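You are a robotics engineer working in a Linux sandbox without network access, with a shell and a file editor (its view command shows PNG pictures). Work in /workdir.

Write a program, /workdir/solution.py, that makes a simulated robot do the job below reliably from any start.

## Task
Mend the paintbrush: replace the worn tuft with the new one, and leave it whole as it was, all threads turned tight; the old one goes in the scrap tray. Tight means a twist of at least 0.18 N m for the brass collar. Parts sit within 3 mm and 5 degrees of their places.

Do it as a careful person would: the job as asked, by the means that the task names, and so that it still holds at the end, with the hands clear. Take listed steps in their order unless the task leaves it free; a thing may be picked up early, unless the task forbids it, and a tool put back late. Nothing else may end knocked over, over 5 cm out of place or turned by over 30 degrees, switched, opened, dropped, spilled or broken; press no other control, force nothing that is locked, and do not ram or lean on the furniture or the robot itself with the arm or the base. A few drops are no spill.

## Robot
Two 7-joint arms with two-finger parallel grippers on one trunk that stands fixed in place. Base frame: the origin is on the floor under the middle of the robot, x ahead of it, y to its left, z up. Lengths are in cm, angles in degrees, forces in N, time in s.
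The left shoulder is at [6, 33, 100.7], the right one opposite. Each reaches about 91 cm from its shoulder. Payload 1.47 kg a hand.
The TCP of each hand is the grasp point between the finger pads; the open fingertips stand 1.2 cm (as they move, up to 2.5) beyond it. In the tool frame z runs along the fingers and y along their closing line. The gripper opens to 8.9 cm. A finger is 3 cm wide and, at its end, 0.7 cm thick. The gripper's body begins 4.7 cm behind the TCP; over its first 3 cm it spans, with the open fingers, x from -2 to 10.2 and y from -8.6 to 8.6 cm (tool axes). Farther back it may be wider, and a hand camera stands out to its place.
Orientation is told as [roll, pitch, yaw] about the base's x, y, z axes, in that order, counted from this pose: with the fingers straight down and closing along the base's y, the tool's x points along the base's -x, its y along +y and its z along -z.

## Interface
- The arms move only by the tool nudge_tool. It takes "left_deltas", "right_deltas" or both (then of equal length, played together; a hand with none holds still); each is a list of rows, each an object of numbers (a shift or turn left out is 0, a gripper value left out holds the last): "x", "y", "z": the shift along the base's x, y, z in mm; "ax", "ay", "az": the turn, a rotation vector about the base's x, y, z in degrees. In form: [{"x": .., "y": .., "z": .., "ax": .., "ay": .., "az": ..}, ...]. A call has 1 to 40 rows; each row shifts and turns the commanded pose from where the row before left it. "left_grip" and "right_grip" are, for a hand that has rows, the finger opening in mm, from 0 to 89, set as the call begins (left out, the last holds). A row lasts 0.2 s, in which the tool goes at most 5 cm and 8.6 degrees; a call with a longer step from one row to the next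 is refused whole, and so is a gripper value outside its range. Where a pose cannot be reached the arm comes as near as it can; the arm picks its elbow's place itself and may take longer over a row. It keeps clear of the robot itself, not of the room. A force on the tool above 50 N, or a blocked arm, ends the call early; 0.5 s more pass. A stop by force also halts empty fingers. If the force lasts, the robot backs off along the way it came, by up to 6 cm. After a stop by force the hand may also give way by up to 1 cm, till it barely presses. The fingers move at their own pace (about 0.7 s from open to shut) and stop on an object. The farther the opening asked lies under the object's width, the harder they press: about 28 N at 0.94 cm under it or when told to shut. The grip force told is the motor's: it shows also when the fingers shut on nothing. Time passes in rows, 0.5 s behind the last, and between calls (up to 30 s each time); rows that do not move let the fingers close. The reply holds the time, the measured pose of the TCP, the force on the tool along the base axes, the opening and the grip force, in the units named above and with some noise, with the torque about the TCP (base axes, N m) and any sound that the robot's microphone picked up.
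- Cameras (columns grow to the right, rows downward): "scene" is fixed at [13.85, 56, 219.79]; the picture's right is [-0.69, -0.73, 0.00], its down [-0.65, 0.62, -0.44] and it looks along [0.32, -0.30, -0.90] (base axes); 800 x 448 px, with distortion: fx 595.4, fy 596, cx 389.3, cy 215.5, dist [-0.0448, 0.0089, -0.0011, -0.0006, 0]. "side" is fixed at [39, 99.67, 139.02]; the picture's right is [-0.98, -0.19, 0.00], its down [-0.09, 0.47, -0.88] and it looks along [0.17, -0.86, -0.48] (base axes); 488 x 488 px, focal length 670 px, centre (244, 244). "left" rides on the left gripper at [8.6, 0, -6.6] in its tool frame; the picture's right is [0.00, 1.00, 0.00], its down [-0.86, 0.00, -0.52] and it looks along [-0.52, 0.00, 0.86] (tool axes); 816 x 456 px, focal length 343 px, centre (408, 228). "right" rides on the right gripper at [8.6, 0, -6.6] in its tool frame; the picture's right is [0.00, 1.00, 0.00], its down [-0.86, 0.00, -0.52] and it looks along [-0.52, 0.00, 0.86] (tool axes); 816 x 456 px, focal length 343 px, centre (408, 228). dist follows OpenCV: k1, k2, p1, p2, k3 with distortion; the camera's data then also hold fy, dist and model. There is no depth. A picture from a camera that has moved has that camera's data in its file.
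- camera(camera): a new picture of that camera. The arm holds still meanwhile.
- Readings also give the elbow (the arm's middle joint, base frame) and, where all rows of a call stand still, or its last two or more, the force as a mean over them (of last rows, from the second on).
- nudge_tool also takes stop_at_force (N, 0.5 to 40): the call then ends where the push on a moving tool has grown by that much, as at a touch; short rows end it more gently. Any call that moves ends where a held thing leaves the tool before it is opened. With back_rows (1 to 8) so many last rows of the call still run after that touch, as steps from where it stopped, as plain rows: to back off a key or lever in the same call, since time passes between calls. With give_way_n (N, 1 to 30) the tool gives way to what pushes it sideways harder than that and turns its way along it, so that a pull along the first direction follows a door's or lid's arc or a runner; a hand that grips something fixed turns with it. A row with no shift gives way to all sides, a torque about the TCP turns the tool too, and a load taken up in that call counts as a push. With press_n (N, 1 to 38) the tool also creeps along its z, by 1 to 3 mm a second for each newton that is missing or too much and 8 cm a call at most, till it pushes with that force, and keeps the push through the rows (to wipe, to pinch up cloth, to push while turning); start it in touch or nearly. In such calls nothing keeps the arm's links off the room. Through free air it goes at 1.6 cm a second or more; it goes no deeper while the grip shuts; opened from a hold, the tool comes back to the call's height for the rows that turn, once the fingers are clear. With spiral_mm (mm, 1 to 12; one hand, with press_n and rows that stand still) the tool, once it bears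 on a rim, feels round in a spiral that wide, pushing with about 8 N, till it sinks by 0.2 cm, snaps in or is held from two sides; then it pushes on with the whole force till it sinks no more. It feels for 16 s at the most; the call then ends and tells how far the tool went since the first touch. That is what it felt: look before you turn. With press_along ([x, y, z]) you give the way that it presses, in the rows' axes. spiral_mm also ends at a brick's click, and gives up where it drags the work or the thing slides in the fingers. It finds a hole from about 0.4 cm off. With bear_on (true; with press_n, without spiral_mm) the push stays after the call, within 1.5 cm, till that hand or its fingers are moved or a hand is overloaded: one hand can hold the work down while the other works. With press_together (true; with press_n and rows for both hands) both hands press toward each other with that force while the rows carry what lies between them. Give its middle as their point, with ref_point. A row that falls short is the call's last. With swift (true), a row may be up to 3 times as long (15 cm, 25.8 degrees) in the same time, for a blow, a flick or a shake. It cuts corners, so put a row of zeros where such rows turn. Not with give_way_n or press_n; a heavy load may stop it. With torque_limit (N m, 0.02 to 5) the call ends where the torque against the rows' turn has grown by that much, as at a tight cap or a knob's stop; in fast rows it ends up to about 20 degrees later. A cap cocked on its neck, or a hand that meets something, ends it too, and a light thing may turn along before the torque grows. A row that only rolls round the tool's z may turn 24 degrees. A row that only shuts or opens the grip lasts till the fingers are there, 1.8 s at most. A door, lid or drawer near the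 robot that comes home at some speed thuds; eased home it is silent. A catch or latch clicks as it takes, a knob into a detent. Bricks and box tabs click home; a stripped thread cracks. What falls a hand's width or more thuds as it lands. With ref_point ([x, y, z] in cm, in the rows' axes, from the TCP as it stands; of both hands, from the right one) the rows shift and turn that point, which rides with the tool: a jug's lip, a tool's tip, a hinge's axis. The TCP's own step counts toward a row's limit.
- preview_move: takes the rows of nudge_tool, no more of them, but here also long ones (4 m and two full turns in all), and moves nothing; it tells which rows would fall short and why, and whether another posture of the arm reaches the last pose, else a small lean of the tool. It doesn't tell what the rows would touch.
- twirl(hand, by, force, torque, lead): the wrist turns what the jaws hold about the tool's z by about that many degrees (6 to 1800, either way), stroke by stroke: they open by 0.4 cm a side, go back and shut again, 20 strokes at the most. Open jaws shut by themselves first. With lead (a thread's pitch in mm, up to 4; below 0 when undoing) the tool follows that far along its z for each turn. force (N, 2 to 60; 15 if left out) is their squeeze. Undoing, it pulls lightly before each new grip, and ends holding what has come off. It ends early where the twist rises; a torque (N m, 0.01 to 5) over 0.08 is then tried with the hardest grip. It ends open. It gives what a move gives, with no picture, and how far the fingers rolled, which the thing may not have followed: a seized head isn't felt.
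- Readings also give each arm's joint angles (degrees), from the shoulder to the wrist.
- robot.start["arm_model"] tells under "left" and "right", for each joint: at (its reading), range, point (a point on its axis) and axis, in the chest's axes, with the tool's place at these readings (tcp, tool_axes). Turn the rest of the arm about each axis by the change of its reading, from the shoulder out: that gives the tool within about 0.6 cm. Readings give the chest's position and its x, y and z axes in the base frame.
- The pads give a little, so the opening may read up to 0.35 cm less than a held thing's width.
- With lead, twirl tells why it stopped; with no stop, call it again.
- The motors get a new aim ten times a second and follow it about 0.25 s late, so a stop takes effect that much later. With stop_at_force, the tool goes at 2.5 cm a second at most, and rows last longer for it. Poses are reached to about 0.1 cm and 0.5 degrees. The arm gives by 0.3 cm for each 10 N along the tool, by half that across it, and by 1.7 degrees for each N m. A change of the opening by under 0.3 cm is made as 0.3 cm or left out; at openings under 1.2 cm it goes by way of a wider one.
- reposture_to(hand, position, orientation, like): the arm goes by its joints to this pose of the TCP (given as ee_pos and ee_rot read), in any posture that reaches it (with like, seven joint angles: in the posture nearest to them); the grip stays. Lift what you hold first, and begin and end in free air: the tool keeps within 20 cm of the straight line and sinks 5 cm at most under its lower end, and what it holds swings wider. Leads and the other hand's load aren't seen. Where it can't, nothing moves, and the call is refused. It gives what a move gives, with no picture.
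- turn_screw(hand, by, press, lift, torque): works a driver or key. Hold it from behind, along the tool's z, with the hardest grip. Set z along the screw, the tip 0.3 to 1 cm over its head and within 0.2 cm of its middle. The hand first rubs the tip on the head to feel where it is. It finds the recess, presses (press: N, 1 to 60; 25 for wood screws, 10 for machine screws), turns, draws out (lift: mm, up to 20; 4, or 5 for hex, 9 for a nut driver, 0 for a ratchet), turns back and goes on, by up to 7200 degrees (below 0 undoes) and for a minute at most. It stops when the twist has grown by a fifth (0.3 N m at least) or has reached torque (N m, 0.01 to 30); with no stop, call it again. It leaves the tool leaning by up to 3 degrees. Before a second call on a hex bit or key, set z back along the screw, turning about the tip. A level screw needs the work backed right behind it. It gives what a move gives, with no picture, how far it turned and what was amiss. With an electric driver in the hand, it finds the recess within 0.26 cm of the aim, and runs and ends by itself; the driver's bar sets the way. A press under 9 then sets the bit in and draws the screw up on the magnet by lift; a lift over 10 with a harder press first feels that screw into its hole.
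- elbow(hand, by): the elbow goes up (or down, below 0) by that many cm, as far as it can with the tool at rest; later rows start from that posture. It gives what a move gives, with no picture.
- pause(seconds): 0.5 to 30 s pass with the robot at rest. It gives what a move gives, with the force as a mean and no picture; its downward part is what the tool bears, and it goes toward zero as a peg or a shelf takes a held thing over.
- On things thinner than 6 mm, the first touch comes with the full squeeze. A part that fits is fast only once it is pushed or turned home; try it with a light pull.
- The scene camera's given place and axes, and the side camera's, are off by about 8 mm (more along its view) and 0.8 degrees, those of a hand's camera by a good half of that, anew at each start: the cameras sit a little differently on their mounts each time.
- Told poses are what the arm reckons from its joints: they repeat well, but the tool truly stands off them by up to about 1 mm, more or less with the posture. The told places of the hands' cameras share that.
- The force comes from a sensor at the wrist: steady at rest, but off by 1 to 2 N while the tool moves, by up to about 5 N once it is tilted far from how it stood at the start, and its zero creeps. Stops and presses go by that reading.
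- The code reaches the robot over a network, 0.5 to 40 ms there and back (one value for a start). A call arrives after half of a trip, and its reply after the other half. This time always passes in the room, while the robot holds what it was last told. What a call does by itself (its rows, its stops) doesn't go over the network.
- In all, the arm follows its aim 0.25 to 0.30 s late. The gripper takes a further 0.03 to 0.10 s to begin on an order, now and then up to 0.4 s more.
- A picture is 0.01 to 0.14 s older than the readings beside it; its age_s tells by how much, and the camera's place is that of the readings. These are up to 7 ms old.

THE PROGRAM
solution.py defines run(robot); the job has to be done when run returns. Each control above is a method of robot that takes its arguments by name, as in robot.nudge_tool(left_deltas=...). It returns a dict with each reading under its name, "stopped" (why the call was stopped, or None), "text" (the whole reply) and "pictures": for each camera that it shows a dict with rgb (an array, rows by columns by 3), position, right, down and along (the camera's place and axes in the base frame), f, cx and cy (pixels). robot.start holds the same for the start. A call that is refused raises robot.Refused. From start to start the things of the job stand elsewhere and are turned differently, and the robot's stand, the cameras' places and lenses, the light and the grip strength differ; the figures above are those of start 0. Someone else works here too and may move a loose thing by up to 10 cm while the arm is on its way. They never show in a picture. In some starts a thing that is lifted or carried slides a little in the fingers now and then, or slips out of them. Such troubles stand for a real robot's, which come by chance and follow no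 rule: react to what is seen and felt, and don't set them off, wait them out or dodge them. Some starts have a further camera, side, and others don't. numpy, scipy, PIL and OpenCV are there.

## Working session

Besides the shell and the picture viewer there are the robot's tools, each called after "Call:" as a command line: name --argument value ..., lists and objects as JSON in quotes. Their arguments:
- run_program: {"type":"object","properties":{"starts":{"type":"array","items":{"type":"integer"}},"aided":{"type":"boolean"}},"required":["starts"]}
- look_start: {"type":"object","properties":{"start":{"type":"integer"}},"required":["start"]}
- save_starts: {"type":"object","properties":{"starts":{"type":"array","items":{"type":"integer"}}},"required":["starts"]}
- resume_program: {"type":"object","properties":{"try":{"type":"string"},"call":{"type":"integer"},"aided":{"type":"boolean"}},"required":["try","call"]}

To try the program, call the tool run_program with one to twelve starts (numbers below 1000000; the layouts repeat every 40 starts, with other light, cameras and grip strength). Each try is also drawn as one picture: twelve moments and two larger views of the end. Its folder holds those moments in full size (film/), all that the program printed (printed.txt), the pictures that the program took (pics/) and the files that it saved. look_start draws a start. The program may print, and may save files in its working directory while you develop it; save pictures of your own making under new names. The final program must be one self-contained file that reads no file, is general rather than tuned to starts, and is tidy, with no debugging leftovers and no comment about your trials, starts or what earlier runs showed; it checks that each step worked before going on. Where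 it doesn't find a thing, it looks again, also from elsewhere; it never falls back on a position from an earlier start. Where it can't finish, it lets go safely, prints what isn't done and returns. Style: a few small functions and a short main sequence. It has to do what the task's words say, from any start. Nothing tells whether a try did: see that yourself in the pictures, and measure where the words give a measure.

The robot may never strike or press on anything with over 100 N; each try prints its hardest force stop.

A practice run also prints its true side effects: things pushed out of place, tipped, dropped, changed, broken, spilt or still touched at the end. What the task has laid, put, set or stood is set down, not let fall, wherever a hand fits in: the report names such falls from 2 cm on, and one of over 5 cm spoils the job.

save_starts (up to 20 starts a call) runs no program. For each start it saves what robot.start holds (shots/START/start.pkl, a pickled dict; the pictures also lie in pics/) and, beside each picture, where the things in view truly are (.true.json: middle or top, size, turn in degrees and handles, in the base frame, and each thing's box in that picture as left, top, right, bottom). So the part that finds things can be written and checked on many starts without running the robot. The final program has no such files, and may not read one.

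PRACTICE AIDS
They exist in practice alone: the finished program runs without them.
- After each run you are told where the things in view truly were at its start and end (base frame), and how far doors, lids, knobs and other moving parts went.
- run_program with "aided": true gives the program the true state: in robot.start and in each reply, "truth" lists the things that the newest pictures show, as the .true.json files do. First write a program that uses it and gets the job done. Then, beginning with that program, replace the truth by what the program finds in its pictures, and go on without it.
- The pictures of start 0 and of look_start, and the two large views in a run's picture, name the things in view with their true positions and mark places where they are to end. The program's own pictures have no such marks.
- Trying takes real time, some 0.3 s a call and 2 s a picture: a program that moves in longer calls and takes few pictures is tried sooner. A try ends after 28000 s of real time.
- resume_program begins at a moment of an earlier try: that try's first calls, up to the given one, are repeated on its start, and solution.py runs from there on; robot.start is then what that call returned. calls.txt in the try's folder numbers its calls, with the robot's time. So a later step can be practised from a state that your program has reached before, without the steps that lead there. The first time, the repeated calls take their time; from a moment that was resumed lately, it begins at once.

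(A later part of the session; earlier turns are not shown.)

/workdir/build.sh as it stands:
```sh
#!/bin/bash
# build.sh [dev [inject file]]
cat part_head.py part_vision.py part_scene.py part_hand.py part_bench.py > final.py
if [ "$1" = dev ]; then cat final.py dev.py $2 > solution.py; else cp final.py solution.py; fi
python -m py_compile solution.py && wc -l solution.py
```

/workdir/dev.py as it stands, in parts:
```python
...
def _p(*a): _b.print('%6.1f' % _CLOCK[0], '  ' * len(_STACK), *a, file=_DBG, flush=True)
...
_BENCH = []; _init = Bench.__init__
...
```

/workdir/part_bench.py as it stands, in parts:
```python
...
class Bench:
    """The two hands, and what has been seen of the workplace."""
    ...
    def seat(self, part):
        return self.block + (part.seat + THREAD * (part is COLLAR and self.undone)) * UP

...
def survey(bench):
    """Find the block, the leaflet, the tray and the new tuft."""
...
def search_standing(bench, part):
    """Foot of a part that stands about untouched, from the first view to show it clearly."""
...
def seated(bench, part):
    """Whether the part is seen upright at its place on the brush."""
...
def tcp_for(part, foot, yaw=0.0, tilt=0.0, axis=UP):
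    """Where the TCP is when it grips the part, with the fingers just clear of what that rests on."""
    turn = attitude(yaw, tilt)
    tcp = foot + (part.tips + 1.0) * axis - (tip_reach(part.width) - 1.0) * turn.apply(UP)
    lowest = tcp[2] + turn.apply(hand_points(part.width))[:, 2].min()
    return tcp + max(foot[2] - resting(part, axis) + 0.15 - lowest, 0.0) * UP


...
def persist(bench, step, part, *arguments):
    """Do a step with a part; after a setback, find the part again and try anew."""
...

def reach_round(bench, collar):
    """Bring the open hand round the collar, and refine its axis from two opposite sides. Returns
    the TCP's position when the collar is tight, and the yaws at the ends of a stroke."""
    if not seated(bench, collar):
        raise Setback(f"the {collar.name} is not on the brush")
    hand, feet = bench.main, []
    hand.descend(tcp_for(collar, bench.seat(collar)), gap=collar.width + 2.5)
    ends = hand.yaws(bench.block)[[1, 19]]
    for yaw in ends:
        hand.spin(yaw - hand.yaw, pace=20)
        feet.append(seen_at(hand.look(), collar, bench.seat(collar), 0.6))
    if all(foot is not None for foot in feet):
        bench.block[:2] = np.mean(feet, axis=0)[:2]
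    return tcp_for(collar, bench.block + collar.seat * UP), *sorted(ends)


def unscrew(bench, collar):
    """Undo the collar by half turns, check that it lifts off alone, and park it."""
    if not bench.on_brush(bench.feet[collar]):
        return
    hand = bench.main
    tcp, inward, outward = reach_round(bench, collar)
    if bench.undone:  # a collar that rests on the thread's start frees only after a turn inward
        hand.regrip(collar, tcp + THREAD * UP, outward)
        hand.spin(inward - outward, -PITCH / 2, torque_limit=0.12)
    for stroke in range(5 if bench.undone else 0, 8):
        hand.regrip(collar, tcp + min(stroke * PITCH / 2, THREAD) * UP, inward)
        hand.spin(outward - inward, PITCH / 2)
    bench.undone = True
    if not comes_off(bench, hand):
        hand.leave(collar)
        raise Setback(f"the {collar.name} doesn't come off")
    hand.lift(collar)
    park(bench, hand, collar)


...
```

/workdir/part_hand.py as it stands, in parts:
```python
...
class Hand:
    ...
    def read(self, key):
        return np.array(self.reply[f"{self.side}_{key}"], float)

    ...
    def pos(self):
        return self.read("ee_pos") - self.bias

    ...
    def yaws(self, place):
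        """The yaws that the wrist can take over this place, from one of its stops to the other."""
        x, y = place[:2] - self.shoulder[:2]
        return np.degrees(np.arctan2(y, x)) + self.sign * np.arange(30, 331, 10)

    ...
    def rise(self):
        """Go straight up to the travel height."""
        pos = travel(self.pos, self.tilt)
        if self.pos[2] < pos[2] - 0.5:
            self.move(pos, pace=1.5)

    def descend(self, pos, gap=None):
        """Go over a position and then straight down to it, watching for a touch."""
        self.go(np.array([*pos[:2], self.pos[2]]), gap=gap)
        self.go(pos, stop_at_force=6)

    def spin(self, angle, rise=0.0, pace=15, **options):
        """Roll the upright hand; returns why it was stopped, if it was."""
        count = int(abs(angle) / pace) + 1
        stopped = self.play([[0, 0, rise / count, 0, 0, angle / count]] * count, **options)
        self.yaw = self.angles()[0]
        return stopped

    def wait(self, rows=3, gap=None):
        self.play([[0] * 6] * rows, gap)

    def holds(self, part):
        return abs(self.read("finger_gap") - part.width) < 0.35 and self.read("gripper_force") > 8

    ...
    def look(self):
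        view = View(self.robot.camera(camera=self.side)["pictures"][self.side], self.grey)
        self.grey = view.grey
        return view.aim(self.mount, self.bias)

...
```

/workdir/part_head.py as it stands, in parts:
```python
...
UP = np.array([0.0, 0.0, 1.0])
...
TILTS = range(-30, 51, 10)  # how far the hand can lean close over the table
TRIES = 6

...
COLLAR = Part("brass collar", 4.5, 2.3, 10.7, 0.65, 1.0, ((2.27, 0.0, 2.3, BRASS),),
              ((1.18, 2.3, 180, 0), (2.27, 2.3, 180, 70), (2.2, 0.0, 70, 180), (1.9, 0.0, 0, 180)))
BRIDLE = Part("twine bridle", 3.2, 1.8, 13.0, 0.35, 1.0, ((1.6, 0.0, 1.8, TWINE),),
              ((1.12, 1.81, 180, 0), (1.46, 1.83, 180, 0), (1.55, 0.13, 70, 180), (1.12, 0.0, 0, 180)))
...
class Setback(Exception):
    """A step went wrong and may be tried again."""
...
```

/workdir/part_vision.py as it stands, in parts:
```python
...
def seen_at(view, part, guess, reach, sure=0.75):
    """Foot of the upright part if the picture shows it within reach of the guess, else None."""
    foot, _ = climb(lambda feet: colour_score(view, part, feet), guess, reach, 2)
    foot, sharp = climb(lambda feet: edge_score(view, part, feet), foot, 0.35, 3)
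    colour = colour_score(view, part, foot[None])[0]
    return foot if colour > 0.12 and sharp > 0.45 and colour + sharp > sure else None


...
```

View /workdir/v/a.png

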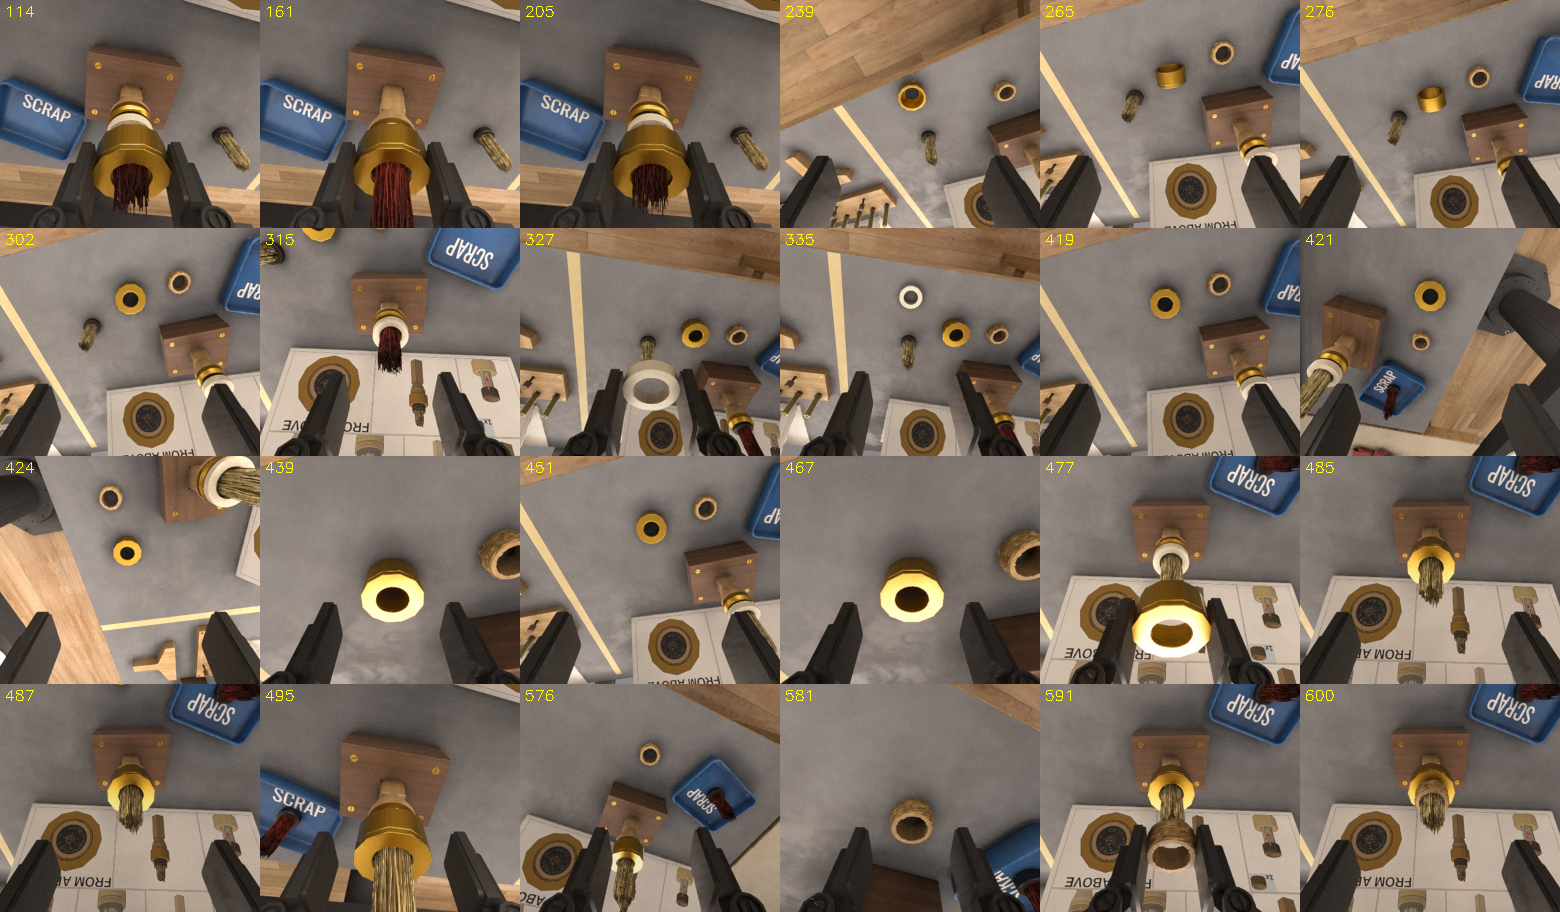

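```bash
cd /workdir && awk 'NR>=93 && NR<=176 {printf "%s:%s(%.1f) ", $1, substr($4,1,3), $2-p} {p=$2} /camera/ && NR>=93 && NR<=176 {print ""}' runs/035_start2002/calls.txt; echo; cat inj1.py | head -40; grep -l "doesn't come off" runs/*/printed.txt
```

```text
93:cam(0.0) 
94:nud(1.3) 95:nud(2.0) 96:nud(5.7) 97:cam(0.1) 
98:nud(0.8) 99:cam(0.0) 
100:nud(1.4) 101:nud(0.8) 102:nud(0.9) 103:nud(3.6) 104:nud(0.8) 105:cam(0.0) 
106:nud(2.7) 107:cam(0.0) 
108:nud(1.1) 109:nud(0.7) 110:nud(1.0) 111:nud(0.8) 112:nud(0.7) 113:nud(1.2) 114:nud(3.2) 115:nud(0.9) 116:nud(0.8) 117:nud(0.8) 118:nud(0.7) 119:nud(1.2) 120:nud(3.3) 121:nud(1.0) 122:nud(2.5) 123:nud(0.8) 124:nud(0.8) 125:nud(0.7) 126:nud(1.0) 127:nud(3.2) 128:nud(0.9) 129:nud(2.6) 130:nud(0.8) 131:nud(0.7) 132:nud(1.2) 133:nud(3.2) 134:nud(1.7) 135:cam(0.1) 
136:nud(2.0) 137:nud(1.0) 138:nud(1.5) 139:nud(1.8) 140:nud(5.8) 141:cam(0.0) 
142:nud(0.9) 143:cam(0.0) 
144:nud(1.4) 145:nud(0.7) 146:nud(0.8) 147:nud(3.6) 148:nud(0.7) 149:cam(0.1) 
150:nud(2.6) 151:cam(0.1) 
152:nud(1.0) 153:nud(0.8) 154:nud(0.8) 155:nud(0.7) 156:nud(1.0) 157:nud(3.2) 158:nud(0.9) 159:nud(0.8) 160:nud(0.8) 161:nud(0.9) 162:nud(3.3) 163:nud(1.0) 164:nud(2.6) 165:nud(0.7) 166:nud(1.0) 167:nud(3.2) 168:nud(1.1) 169:nud(2.7) 170:nud(0.9) 171:nud(0.9) 172:nud(3.2) 173:nud(1.8) 174:cam(0.0) 
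175:nud(1.4) 176:nud(2.3) 

# injected drops of the collar in each of its two lifts
_DROP = {}
def _inject(spy, name, k):
    if name != 'nudge_tool': return
    side = 'left' if 'left_deltas' in k else 'right'
    h = [x for x in _BENCH[0].hands if x.side == side][0]; rows = k[side + '_deltas']
    key = _STACK[0] if _STACK else None
    if not h.holds(COLLAR) or _DROP.get(key) or sum(r['z'] for r in rows) < 35: return
    rng = np.random.default_rng(int(abs(h.pos[0]) * 1000))
    n = int(rng.integers(2, len(rows) + 1)) if key == 'unscrew' else int(rng.integers(3, 8))
    spy.r.nudge_tool(**{side + '_deltas': rows[:n]})
    k[side + '_deltas'] = rows[n:] + [{'z': 0}] * 3; k[side + '_grip'] = 50.0
    _DROP[key] = True; _p('INJECT drop', key, n, len(rows))
runs/021_start110/printed.txt
runs/025_start110/printed.txt
runs/035_start2002/printed.txt
```

```bash
cd /workdir && python - <<'E'
def sub(f,a,b):
    s=open(f).read(); assert s.count(a)==1,(f,a); open(f,'w').write(s.replace(a,b))
sub('part_bench.py',"for stroke in range(5 if bench.undone else 0, 8):","for stroke in range(8):")
sub('part_head.py',"TRIES = 6","TRIES = 10")
E
cat > inj4.py <<'E'

# resume with the collar dropped back on the brush
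_spin = Hand.spin
def _spin2(self, angle, rise=0.0, pace=15, **o):
    r = _spin(self, angle, rise, pace, **o)
    if rise:
        self.look(); t = _T.get('brass collar'); _p('spin', '%.0f' % angle, r, t and (t['centre'], t['foot_top_z'], t['yaw']), self.read('ft_torque')[2])
    return r
Hand.spin = _spin2
def _run(robot):
    bench = Bench(robot)
    for h in bench.hands: h.wait(5, 7.0); h.rise()
    survey(bench)
    t = _T.get('brass collar'); _p('collar', t)
    bench.feet[BRIDLE] = search_standing(bench, BRIDLE); bench.undone = True
    persist(bench, unscrew, COLLAR)
E
./build.sh dev inj4.py
```

```text
1090 solution.py
```

Call:
resume_program --try "035_start2002" --call 97 --aided true

```text
start 2002: the program ran to its end; ended at 298 s after 101 calls; force stops 0; side effects: none; picture: runs/036_start2002/film.png
truly, at the start (base frame, cm): new tuft middle [53.4, -15.3, 77.7], turned -172.0 degrees; twine bridle middle [60.0, 1.0, 87.9], turned -90.0 degrees; brass collar middle [60.0, 1.0, 85.8], turned -90.0 degrees; worn tuft middle [60.0, 1.0, 88.2], turned -90.0 degrees; scrap tray top [51.7, 13.1, 74.4], turned -110.0 degrees; scrap tray middle [51.7, 13.1, 75.3], turned -110.0 degrees; paintbrush handle middle [60.0, 1.0, 79.9], turned -90.0 degrees; locking peg middle [64.1, -36.9, 76.5], turned -90.0 degrees; short cane middle [68.7, -32.8, 77.8], turned -90.0 degrees; brush stock middle [51.1, -43.0, 75.1], turned -90.0 degrees; madder red t-shirt middle [48.2, 50.4, 76.6], its own corners (two of the hem, then the upper outer ends) [[50.0, 49.7, 74.1], [46.6, 55.5, 74.1], [44.4, 59.1, 74.5], [54.8, 43.1, 74.1]], the middle of its top edge [48.1, 61.9, 74.1], 24% lying open; short cane middle [68.7, -36.9, 77.8], turned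 -90.0 degrees
truly, at the end (base frame, cm): new tuft middle [53.4, -15.3, 77.7], turned -172.0 degrees; clamp ring middle [60.0, 1.2, 86.1], turned -89.0 degrees; twine bridle middle [49.0, -0.1, 74.9], turned -67.0 degrees; brass collar middle [49.1, -8.8, 75.1], turned -119.0 degrees; worn tuft middle [60.0, 1.0, 88.2], turned -89.0 degrees; scrap tray top [51.7, 13.1, 74.4], turned -110.0 degrees; paintbrush handle middle [60.0, 1.0, 79.9], turned -90.0 degrees; brush stock middle [51.1, -43.0, 75.1], turned -90.0 degrees; locking peg middle [64.1, -45.1, 76.5], turned -90.0 degrees; scrap tray middle [51.7, 13.1, 75.3], turned -110.0 degrees; short cane middle [68.7, -49.2, 77.8], turned -90.0 degrees; short cane middle [68.7, -45.1, 77.8], turned -90.0 degrees; locking peg middle [64.1, -36.9, 76.5], turned -90.0 degrees; short cane middle [68.7, -41.0, 77.8], turned -90.0 degrees; short cane middle [68.7, -36.9, 77.8], turned -90.0 degrees; paintbrush leaflet middle [80.0, 3.0, 87.3], turned -93.0 degrees
```

```bash
cd /workdir && cut -c1-260 runs/036_start2002/debug.txt | grep -v "find_\|calibrate"
```

```text
 155.0  > survey 
 171.3    > search_standing  new tuft
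 171.3        < seen_at  new tuft [53.68, -15.42, 74.0] 0.60 = [53.46, -15.29, 74.0] true [53.4, -15.3] 74.0 tilt 0 col 0.71 edge 0.70
 171.3    < search_standing = [53.46, -15.29, 74.0] 
 171.3  collar {'name': 'brass collar', 'centre': [59.9, 1.3, 86.4], 'size': [4.6, 4.6, 2.3], 'yaw': -95.0, 'tilt': 3, 'foot_top_z': [85.1, 87.7]}
 171.3  > search_standing  twine bridle
 171.3      < seen_at  twine bridle [48.88, -0.22, 74.0] 0.60 = [49.12, -0.13, 74.0] true [49.0, -0.1] 74.0 tilt 0 col 0.46 edge 0.74
 171.3  < search_standing = [49.12, -0.13, 74.0] 
 171.3  > unscrew  brass collar
 179.0    < seen_at  brass collar [60.08, 0.98, 85.17] 0.60 = [60.13, 1.37, 85.17] true [59.9, 1.3] 85.1 tilt 3 SEATED col 0.35 edge 0.67
 184.3    < seen_at  brass collar [60.08, 0.98, 85.17] 0.60 = [60.03, 1.25, 85.17] true [59.9, 1.3] 85.1 tilt 3 col 0.30 edge 0.58
 186.8    < seen_at  brass collar [60.08, 0.98, 85.17] 0.60 = [59.9, 1.34, 85.17] true [59.9, 1.3] 85.1 tilt 3 col 0.72 edge 0.57
 193.8    spin -180 None ([59.9, 1.1, 86.3], [85.1, 87.5], 84.0) 0.03
 200.9    spin 180 None ([59.9, 1.1, 86.3], [85.1, 87.5], -95.0) -0.02
 210.7    spin 180 None ([60.0, 1.2, 86.4], [85.2, 87.5], 84.0) -0.01
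 219.9    spin 180 None ([59.9, 1.2, 86.4], [85.2, 87.6], -96.0) -0.01
 229.3    spin 180 None ([59.9, 1.2, 86.4], [85.2, 87.6], 85.0) -0.01
 239.5    spin 180 None ([59.9, 1.2, 86.4], [85.2, 87.6], -95.0) -0.02
 248.8    spin 180 None ([59.9, 1.2, 86.4], [85.2, 87.6], 85.0) -0.01
 259.3    spin 180 None ([60.0, 1.2, 86.4], [85.2, 87.6], -96.0) 0.0
 269.5    spin 180 None ([59.9, 1.2, 86.4], [85.2, 87.6], 85.0) 0.0
 271.4      share ivory 0.94
 271.4    < comes_off  left = True 
 272.9    > park  left brass collar
 281.2      share grey 0.97
 281.2      > put_down  left brass collar [48.96, -8.7, 74.0] [48.96, -8.7, 76.98]
 293.4        < lower brass collar [48.96, -8.7, 76.98] 0.31
 298.0        < seen_at  brass collar [48.96, -8.7, 74.0] 1.20 = [49.07, -8.74, 74.0] true [49.1, -8.8] 74.0 tilt 0 col 0.85 edge 0.76
 298.0      < put_down =  
 298.0    < park =  
```

```bash
cd /workdir && python - <<'E'
def sub(f,a,b):
    s=open(f).read(); assert s.count(a)==1,(f,a); open(f,'w').write(s.replace(a,b))
s=open('part_bench.py').read()
a=s.index('def reach_round'); b=s.index('def unscrew')
s=s[:a]+'''def reach_round(bench, collar):
    """Bring the open hand round the collar. Returns the TCP's position when the collar is tight,
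    and the yaws at the ends of a stroke."""
    if not seated(bench, collar):
        raise Setback(f"the {collar.name} is not on the brush")
    bench.main.descend(tcp_for(collar, bench.seat(collar)), gap=collar.width + 2.5)
    ends = bench.main.yaws(bench.block)[[1, 19]]
    if not bench.undone:
        refine_axis(bench, collar, ends)
    return tcp_for(collar, bench.block + collar.seat * UP), *sorted(ends)


def refine_axis(bench, collar, yaws):
    """Correct the brush's axis from two opposite views of the collar on its thread."""
    hand, feet = bench.main, []
    for yaw in yaws:
        hand.spin(yaw - hand.yaw, pace=20)
        feet.append(seen_at(hand.look(), collar, bench.seat(collar), 0.6))
    if all(foot is not None for foot in feet):
        bench.block[:2] = np.mean(feet, axis=0)[:2]


'''+s[b:]
open('part_bench.py','w').write(s)
E
cat > inj5.py <<'E'

# injected drops of the collar while it is still round the tuft
_N = {'unscrew': 0, 'tighten': 0}; _RNG = []
def _inject(spy, name, k):
    if name != 'nudge_tool': return
    side = 'left' if 'left_deltas' in k else 'right'
    h = [x for x in _BENCH[0].hands if x.side == side][0]; rows = k[side + '_deltas']
    key = _STACK[0] if _STACK else None
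    if not _RNG: _RNG.append(np.random.default_rng(int(abs(h.pos[0] * h.pos[1]) * 1000)))
    dz = sum(r['z'] for r in rows)
    if key not in _N or not h.holds(COLLAR) or _N[key] >= (3 if key == 'unscrew' else 1): return
    if key == 'unscrew' and dz > 35: n = int(_RNG[0].integers(0, 3))
    elif key == 'tighten' and dz < -35 and _STACK[-1] == 'put_on': n = int(_RNG[0].integers(5, len(rows) - 3))
    else: return
    jog = _RNG[0].uniform(-1.2, 1.2, 2)
    spy.r.nudge_tool(**{side + '_deltas': rows[:n] + [{'x': float(jog[0]), 'y': float(jog[1])}]})
    k[side + '_deltas'] = rows[n:] + [{'z': 0}] * 3 if key == 'unscrew' else [{'z': 0}] * 5
    k[side + '_grip'] = 52.0
    _N[key] += 1; _p('INJECT drop', key, n, len(rows), np.round(jog, 1))
E
./build.sh dev inj5.py
```

```text
1099 solution.py
```

Call:
run_program --starts '[410,411,412,413,414,415]' --aided true

```text
start 410: the program ran to its end; ended at 991 s after 566 calls; force stops 0; side effects: none; picture: runs/037_start410/film.png
truly, at the start (base frame, cm): new tuft middle [47.3, 0.5, 77.7], turned 0.0 degrees; twine bridle middle [60.0, -9.0, 87.9], turned -90.0 degrees; brass collar middle [60.0, -9.0, 85.8], turned -90.0 degrees; worn tuft middle [60.0, -9.0, 88.2], turned -90.0 degrees; scrap tray top [58.3, 7.2, 74.4], turned -105.0 degrees; scrap tray middle [58.3, 7.2, 75.3], turned -105.0 degrees; paintbrush handle middle [60.0, -9.0, 79.9], turned -90.0 degrees; madder red t-shirt middle [48.2, 40.4, 76.6], its own corners (two of the hem, then the upper outer ends) [[50.0, 39.6, 74.1], [46.6, 45.5, 74.1], [44.4, 49.1, 74.5], [54.8, 33.1, 74.1]], the middle of its top edge [48.2, 51.9, 74.1], 24% lying open
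truly, at the end (base frame, cm): new tuft middle [60.0, -9.0, 88.2], turned -16.0 degrees; twine bridle middle [49.0, -8.8, 74.9], turned -104.0 degrees; brass collar middle [60.0, -9.0, 86.3], turned -169.0 degrees; worn tuft middle [58.0, 7.8, 78.1], turned -77.0 degrees; scrap tray top [58.3, 7.2, 74.4], turned -105.0 degrees; madder red t-shirt middle [48.2, 40.4, 76.6], its own corners (two of the hem, then the upper outer ends) [[50.0, 39.6, 74.1], [46.6, 45.5, 74.1], [44.4, 49.1, 74.5], [54.8, 33.1, 74.1]], the middle of its top edge [48.2, 51.9, 74.1], 24% lying open; brush stock middle [51.1, -53.0, 75.1], turned -90.0 degrees; locking peg middle [64.1, -46.9, 76.5], turned -90.0 degrees; locking peg middle [64.1, -55.1, 76.5], turned -90.0 degrees; short cane middle [68.7, -51.0, 77.8], turned -90.0 degrees; short cane middle [68.7, -46.9, 77.8], turned -90.0 degrees; short cane middle [68.7, -55.1, 77.8], turned -90.0 degrees; short cane middle [68.7, -42.8, 77.8], turned -90.0 degrees; short cane middle [68.7, -59.2, 77.8], turned -90.0 degrees; rake brush leaflet middle [84.4, -70.0, 87.3], turned -90.0 degrees
Trying again: the brass collar slipped out.
Trying again: the brass collar slipped out.
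Trying again: the brass collar slipped out.
Trying again: the brass collar is not where it was.
Trying again: the brass collar slipped out.
Stopped: the brass collar is not found. Not done: screw the brass collar tight; put back the twine bridle.

start 411: the program ran to its end; ended at 1450 s after 731 calls; force stops 0; side effects: none; picture: runs/037_start411/film.png
truly, at the start (base frame, cm): new tuft middle [64.0, -10.8, 77.7], turned -156.0 degrees; twine bridle middle [65.0, 1.0, 87.9], turned -90.0 degrees; brass collar middle [65.0, 1.0, 85.8], turned -90.0 degrees; worn tuft middle [65.0, 1.0, 88.2], turned -90.0 degrees; scrap tray top [64.1, 19.0, 74.4], turned -107.0 degrees; paintbrush handle middle [65.0, 1.0, 79.9], turned -90.0 degrees
truly, at the end (base frame, cm): new tuft middle [65.0, 1.1, 88.2], turned 143.0 degrees; clamp ring middle [65.0, 1.0, 86.1], turned -87.0 degrees; twine bridle middle [56.3, 10.4, 74.9], turned 33.0 degrees; brass collar middle [65.0, 1.0, 86.3], turned 18.0 degrees; worn tuft middle [64.1, 19.7, 78.1], turned -76.0 degrees; scrap tray top [64.1, 19.0, 74.4], turned -107.0 degrees; madder red t-shirt middle [53.2, 50.4, 76.6], its own corners (two of the hem, then the upper outer ends) [[55.0, 49.7, 74.1], [51.6, 55.5, 74.1], [49.4, 59.1, 74.5], [59.8, 43.1, 74.1]], the middle of its top edge [53.1, 61.9, 74.1], 24% lying open; brush stock middle [56.1, -43.0, 75.1], turned -90.0 degrees; locking peg middle [69.1, -45.1, 76.5], turned -90.0 degrees; locking peg middle [69.1, -36.9, 76.5], turned -90.0 degrees; short cane middle [73.7, -49.2, 77.8], turned -90.0 degrees; short cane middle [73.7, -45.1, 77.8], turned -90.0 degrees; short cane middle [73.7, -41.0, 77.8], turned -90.0 degrees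; short cane middle [73.7, -36.9, 77.8], turned -90.0 degrees; short cane middle [73.7, -32.8, 77.8], turned -90.0 degrees; brush yoke middle [57.0, -78.0, 74.5], turned -87.0 degrees
Trying again: the brass collar slipped out.
Trying again: the brass collar slipped out.
Trying again: the brass collar slipped out.
Trying again: the left hand was stopped in row 21 (left hand): the held thing left the tool; the commanded pose is now the measured one.
Trying again: something is in the way of the clamp ring.
Trying again: something is in the way of the clamp ring.
Trying again: the brass collar slipped out.
Stopped: the brass collar is not found. Not done: screw the brass collar tight; put back the twine bridle.

start 412: the program ran to its end; ended at 1022 s after 574 calls; force stops 0; side effects: none; picture: runs/037_start412/film.png
truly, at the start (base frame, cm): new tuft middle [56.6, 6.1, 77.7], turned -111.0 degrees; twine bridle middle [65.0, 1.0, 87.9], turned -90.0 degrees; brass collar middle [65.0, 1.0, 85.8], turned -90.0 degrees; worn tuft middle [65.0, 1.0, 88.2], turned -90.0 degrees; scrap tray top [59.7, 18.9, 74.4], turned -60.0 degrees; scrap tray middle [59.7, 18.9, 75.3], turned -60.0 degrees; paintbrush handle middle [65.0, 1.0, 79.9], turned -90.0 degrees; madder red t-shirt middle [53.2, 50.4, 76.6], its own corners (two of the hem, then the upper outer ends) [[55.0, 49.7, 74.1], [51.6, 55.5, 74.1], [49.4, 59.1, 74.5], [59.8, 43.1, 74.1]], the middle of its top edge [53.1, 61.9, 74.1], 24% lying open; locking peg middle [69.1, -36.9, 76.5], turned -90.0 degrees; brush stock middle [56.1, -43.0, 75.1], turned -90.0 degrees; short cane middle [73.7, -32.8, 77.8], turned -90.0 degrees
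truly, at the end (base frame, cm): new tuft middle [65.6, 1.3, 88.4], turned -120.0 degrees; twine bridle middle [54.0, -1.9, 74.9], turned -68.0 degrees; brass collar middle [65.3, 1.1, 86.4], turned 18.0 degrees; worn tuft middle [59.4, 19.6, 78.1], turned -77.0 degrees; scrap tray top [59.7, 18.9, 74.4], turned -60.0 degrees; madder red t-shirt middle [53.2, 50.4, 76.6], its own corners (two of the hem, then the upper outer ends) [[55.0, 49.7, 74.1], [51.6, 55.5, 74.1], [49.4, 59.1, 74.5], [59.8, 43.1, 74.1]], the middle of its top edge [53.1, 61.9, 74.1], 24% lying open; brush stock middle [56.1, -43.0, 75.1], turned -90.0 degrees; locking peg middle [69.1, -45.1, 76.5], turned -90.0 degrees; locking peg middle [69.1, -36.9, 76.5], turned -90.0 degrees; short cane middle [73.7, -49.2, 77.8], turned -90.0 degrees; short cane middle [73.7, -45.1, 77.8], turned -90.0 degrees; short cane middle [73.7, -41.0, 77.8], turned -90.0 degrees; short cane middle [73.7, -36.9, 77.8], turned -90.0 degrees; short cane middle [73.7, -32.8, 77.8], turned -90.0 degrees; brush yoke middle [57.0, -78.0, 74.5], turned -87.0 degrees; scrap tray middle [59.7, 18.9, 75.3], turned -60.0 degrees
Trying again: the brass collar slipped out.
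Trying again: the brass collar slipped out.
Trying again: the brass collar slipped out.
Trying again: the brass collar slipped out.
Stopped: the brass collar is not found. Not done: screw the brass collar tight; put back the twine bridle.

start 413: the program ran to its end; ended at 1040 s after 617 calls; force stops 0; side effects: none; picture: runs/037_start413/film.png
truly, at the start (base frame, cm): new tuft middle [53.4, -25.8, 77.7], turned -175.0 degrees; twine bridle middle [60.0, -4.0, 87.9], turned -90.0 degrees; brass collar middle [60.0, -4.0, 85.8], turned -90.0 degrees; worn tuft middle [60.0, -4.0, 88.2], turned -90.0 degrees; scrap tray top [60.7, 14.7, 74.4], turned -73.0 degrees; scrap tray middle [60.7, 14.7, 75.3], turned -73.0 degrees; paintbrush handle middle [60.0, -4.0, 79.9], turned -90.0 degrees; madder red t-shirt middle [48.2, 45.4, 76.6], its own corners (two of the hem, then the upper outer ends) [[50.0, 44.6, 74.1], [46.6, 50.5, 74.1], [44.4, 54.1, 74.5], [54.8, 38.1, 74.1]], the middle of its top edge [48.2, 56.9, 74.1], 24% lying open
truly, at the end (base frame, cm): new tuft middle [60.0, -4.0, 88.2], turned -155.0 degrees; twine bridle middle [49.0, -4.0, 74.9], turned -84.0 degrees; brass collar middle [60.0, -4.0, 86.3], turned 103.0 degrees; worn tuft middle [60.8, 15.3, 78.1], turned -72.0 degrees; scrap tray top [60.7, 14.7, 74.4], turned -73.0 degrees; madder red t-shirt middle [48.2, 45.4, 76.6], its own corners (two of the hem, then the upper outer ends) [[50.0, 44.6, 74.1], [46.6, 50.5, 74.1], [44.4, 54.1, 74.5], [54.8, 38.1, 74.1]], the middle of its top edge [48.2, 56.9, 74.1], 24% lying open; brush stock middle [51.1, -48.0, 75.1], turned -90.0 degrees; locking peg middle [64.1, -50.1, 76.5], turned -90.0 degrees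; locking peg middle [64.1, -41.9, 76.5], turned -90.0 degrees; short cane middle [68.7, -50.1, 77.8], turned -90.0 degrees; short cane middle [68.7, -46.0, 77.8], turned -90.0 degrees; short cane middle [68.7, -54.2, 77.8], turned -90.0 degrees; short cane middle [68.7, -41.9, 77.8], turned -90.0 degrees; short cane middle [68.7, -37.8, 77.8], turned -90.0 degrees; rake brush leaflet middle [84.4, -65.0, 87.3], turned -90.0 degrees; brush yoke middle [52.0, -83.0, 74.5], turned -87.0 degrees
Trying again: the brass collar slipped out.
Trying again: the brass collar slipped out.
Trying again: the brass collar slipped out.
Trying again: the brass collar is not where it was.
Trying again: the brass collar slipped out.
Stopped: the brass collar is not found. Not done: screw the brass collar tight; put back the twine bridle.

start 414: the program ran to its end; ended at 1012 s after 559 calls; force stops 0; side effects: none; picture: runs/037_start414/film.png
truly, at the start (base frame, cm): new tuft middle [58.5, -14.4, 77.7], turned 121.0 degrees; twine bridle middle [65.0, 1.0, 87.9], turned -90.0 degrees; brass collar middle [65.0, 1.0, 85.8], turned -90.0 degrees; worn tuft middle [65.0, 1.0, 88.2], turned -90.0 degrees; scrap tray top [54.8, 15.8, 74.4], turned -123.0 degrees; scrap tray middle [54.8, 15.8, 75.3], turned -123.0 degrees; paintbrush handle middle [65.0, 1.0, 79.9], turned -90.0 degrees; brush stock middle [56.1, -43.0, 75.1], turned -90.0 degrees; locking peg middle [69.1, -36.9, 76.5], turned -90.0 degrees; madder red t-shirt middle [53.2, 50.4, 76.6], its own corners (two of the hem, then the upper outer ends) [[55.0, 49.7, 74.1], [51.6, 55.5, 74.1], [49.4, 59.1, 74.5], [59.8, 43.1, 74.1]], the middle of its top edge [53.1, 61.9, 74.1], 24%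 lying open
truly, at the end (base frame, cm): new tuft middle [65.0, 1.0, 88.2], turned 135.0 degrees; clamp ring middle [65.0, 1.0, 86.1], turned -94.0 degrees; twine bridle middle [53.9, 1.0, 74.9], turned -75.0 degrees; brass collar middle [65.0, 1.0, 86.3], turned -81.0 degrees; worn tuft middle [54.6, 16.4, 78.1], turned 26.0 degrees; scrap tray top [54.8, 15.8, 74.4], turned -123.0 degrees; madder red t-shirt middle [53.2, 50.4, 76.6], its own corners (two of the hem, then the upper outer ends) [[55.0, 49.7, 74.1], [51.6, 55.5, 74.1], [49.4, 59.1, 74.5], [59.8, 43.1, 74.1]], the middle of its top edge [53.1, 61.9, 74.1], 24% lying open; brush stock middle [56.1, -43.0, 75.1], turned -90.0 degrees; locking peg middle [69.1, -45.1, 76.5], turned -90.0 degrees; locking peg middle [69.1, -36.9, 76.5], turned -90.0 degrees; short cane middle [73.7, -49.2, 77.8], turned -90.0 degrees; short cane middle [73.7, -45.1, 77.8], turned -90.0 degrees; short cane middle [73.7, -41.0, 77.8], turned -90.0 degrees; short cane middle [73.7, -36.9, 77.8], turned -90.0 degrees; short cane middle [73.7, -32.8, 77.8], turned -90.0 degrees; brush yoke middle [57.0, -78.0, 74.5], turned -87.0 degrees
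Trying again: the brass collar slipped out.
Trying again: the brass collar slipped out.
Trying again: the brass collar slipped out.
Trying again: the brass collar slipped out.
Stopped: the brass collar is not found. Not done: screw the brass collar tight; put back the twine bridle.

start 415: the program ran to its end; ended at 1017 s after 560 calls; force stops 0; side effects: none; picture: runs/037_start415/film.png
truly, at the start (base frame, cm): new tuft middle [74.4, -2.3, 77.7], turned 0.0 degrees; twine bridle middle [65.0, -9.0, 87.9], turned -90.0 degrees; brass collar middle [65.0, -9.0, 85.8], turned -90.0 degrees; worn tuft middle [65.0, -9.0, 88.2], turned -90.0 degrees; scrap tray top [58.8, 6.7, 74.4], turned -94.0 degrees; scrap tray middle [58.8, 6.7, 75.3], turned -94.0 degrees; madder red t-shirt middle [53.2, 40.4, 76.6], its own corners (two of the hem, then the upper outer ends) [[55.0, 39.6, 74.1], [51.6, 45.5, 74.1], [49.4, 49.1, 74.5], [59.8, 33.1, 74.1]], the middle of its top edge [53.2, 51.9, 74.1], 24% lying open; paintbrush handle middle [65.0, -9.0, 79.9], turned -90.0 degrees
truly, at the end (base frame, cm): new tuft middle [65.0, -9.0, 88.2], turned 8.0 degrees; twine bridle middle [54.0, -9.0, 74.9], turned -78.0 degrees; brass collar middle [65.0, -9.0, 86.3], turned 97.0 degrees; worn tuft middle [58.7, 7.4, 78.1], turned -77.0 degrees; scrap tray top [58.8, 6.7, 74.4], turned -94.0 degrees; madder red t-shirt middle [53.2, 40.4, 76.6], its own corners (two of the hem, then the upper outer ends) [[55.0, 39.6, 74.1], [51.6, 45.5, 74.1], [49.4, 49.1, 74.5], [59.8, 33.1, 74.1]], the middle of its top edge [53.2, 51.9, 74.1], 24% lying open; brush stock middle [56.1, -53.0, 75.1], turned -90.0 degrees; locking peg middle [69.1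, -46.9, 76.5], turned -90.0 degrees; locking peg middle [69.1, -55.1, 76.5], turned -90.0 degrees; short cane middle [73.7, -51.0, 77.8], turned -90.0 degrees; short cane middle [73.7, -46.9, 77.8], turned -90.0 degrees; short cane middle [73.7, -55.1, 77.8], turned -90.0 degrees; short cane middle [73.7, -42.8, 77.8], turned -90.0 degrees; short cane middle [73.7, -59.2, 77.8], turned -90.0 degrees
Trying again: the twine bridle slipped out.
Trying again: the brass collar slipped out.
Trying again: the brass collar slipped out.
Trying again: the brass collar slipped out.
Trying again: the brass collar slipped out.
Stopped: the brass collar is not found. Not done: screw the brass collar tight; put back the twine bridle.
```

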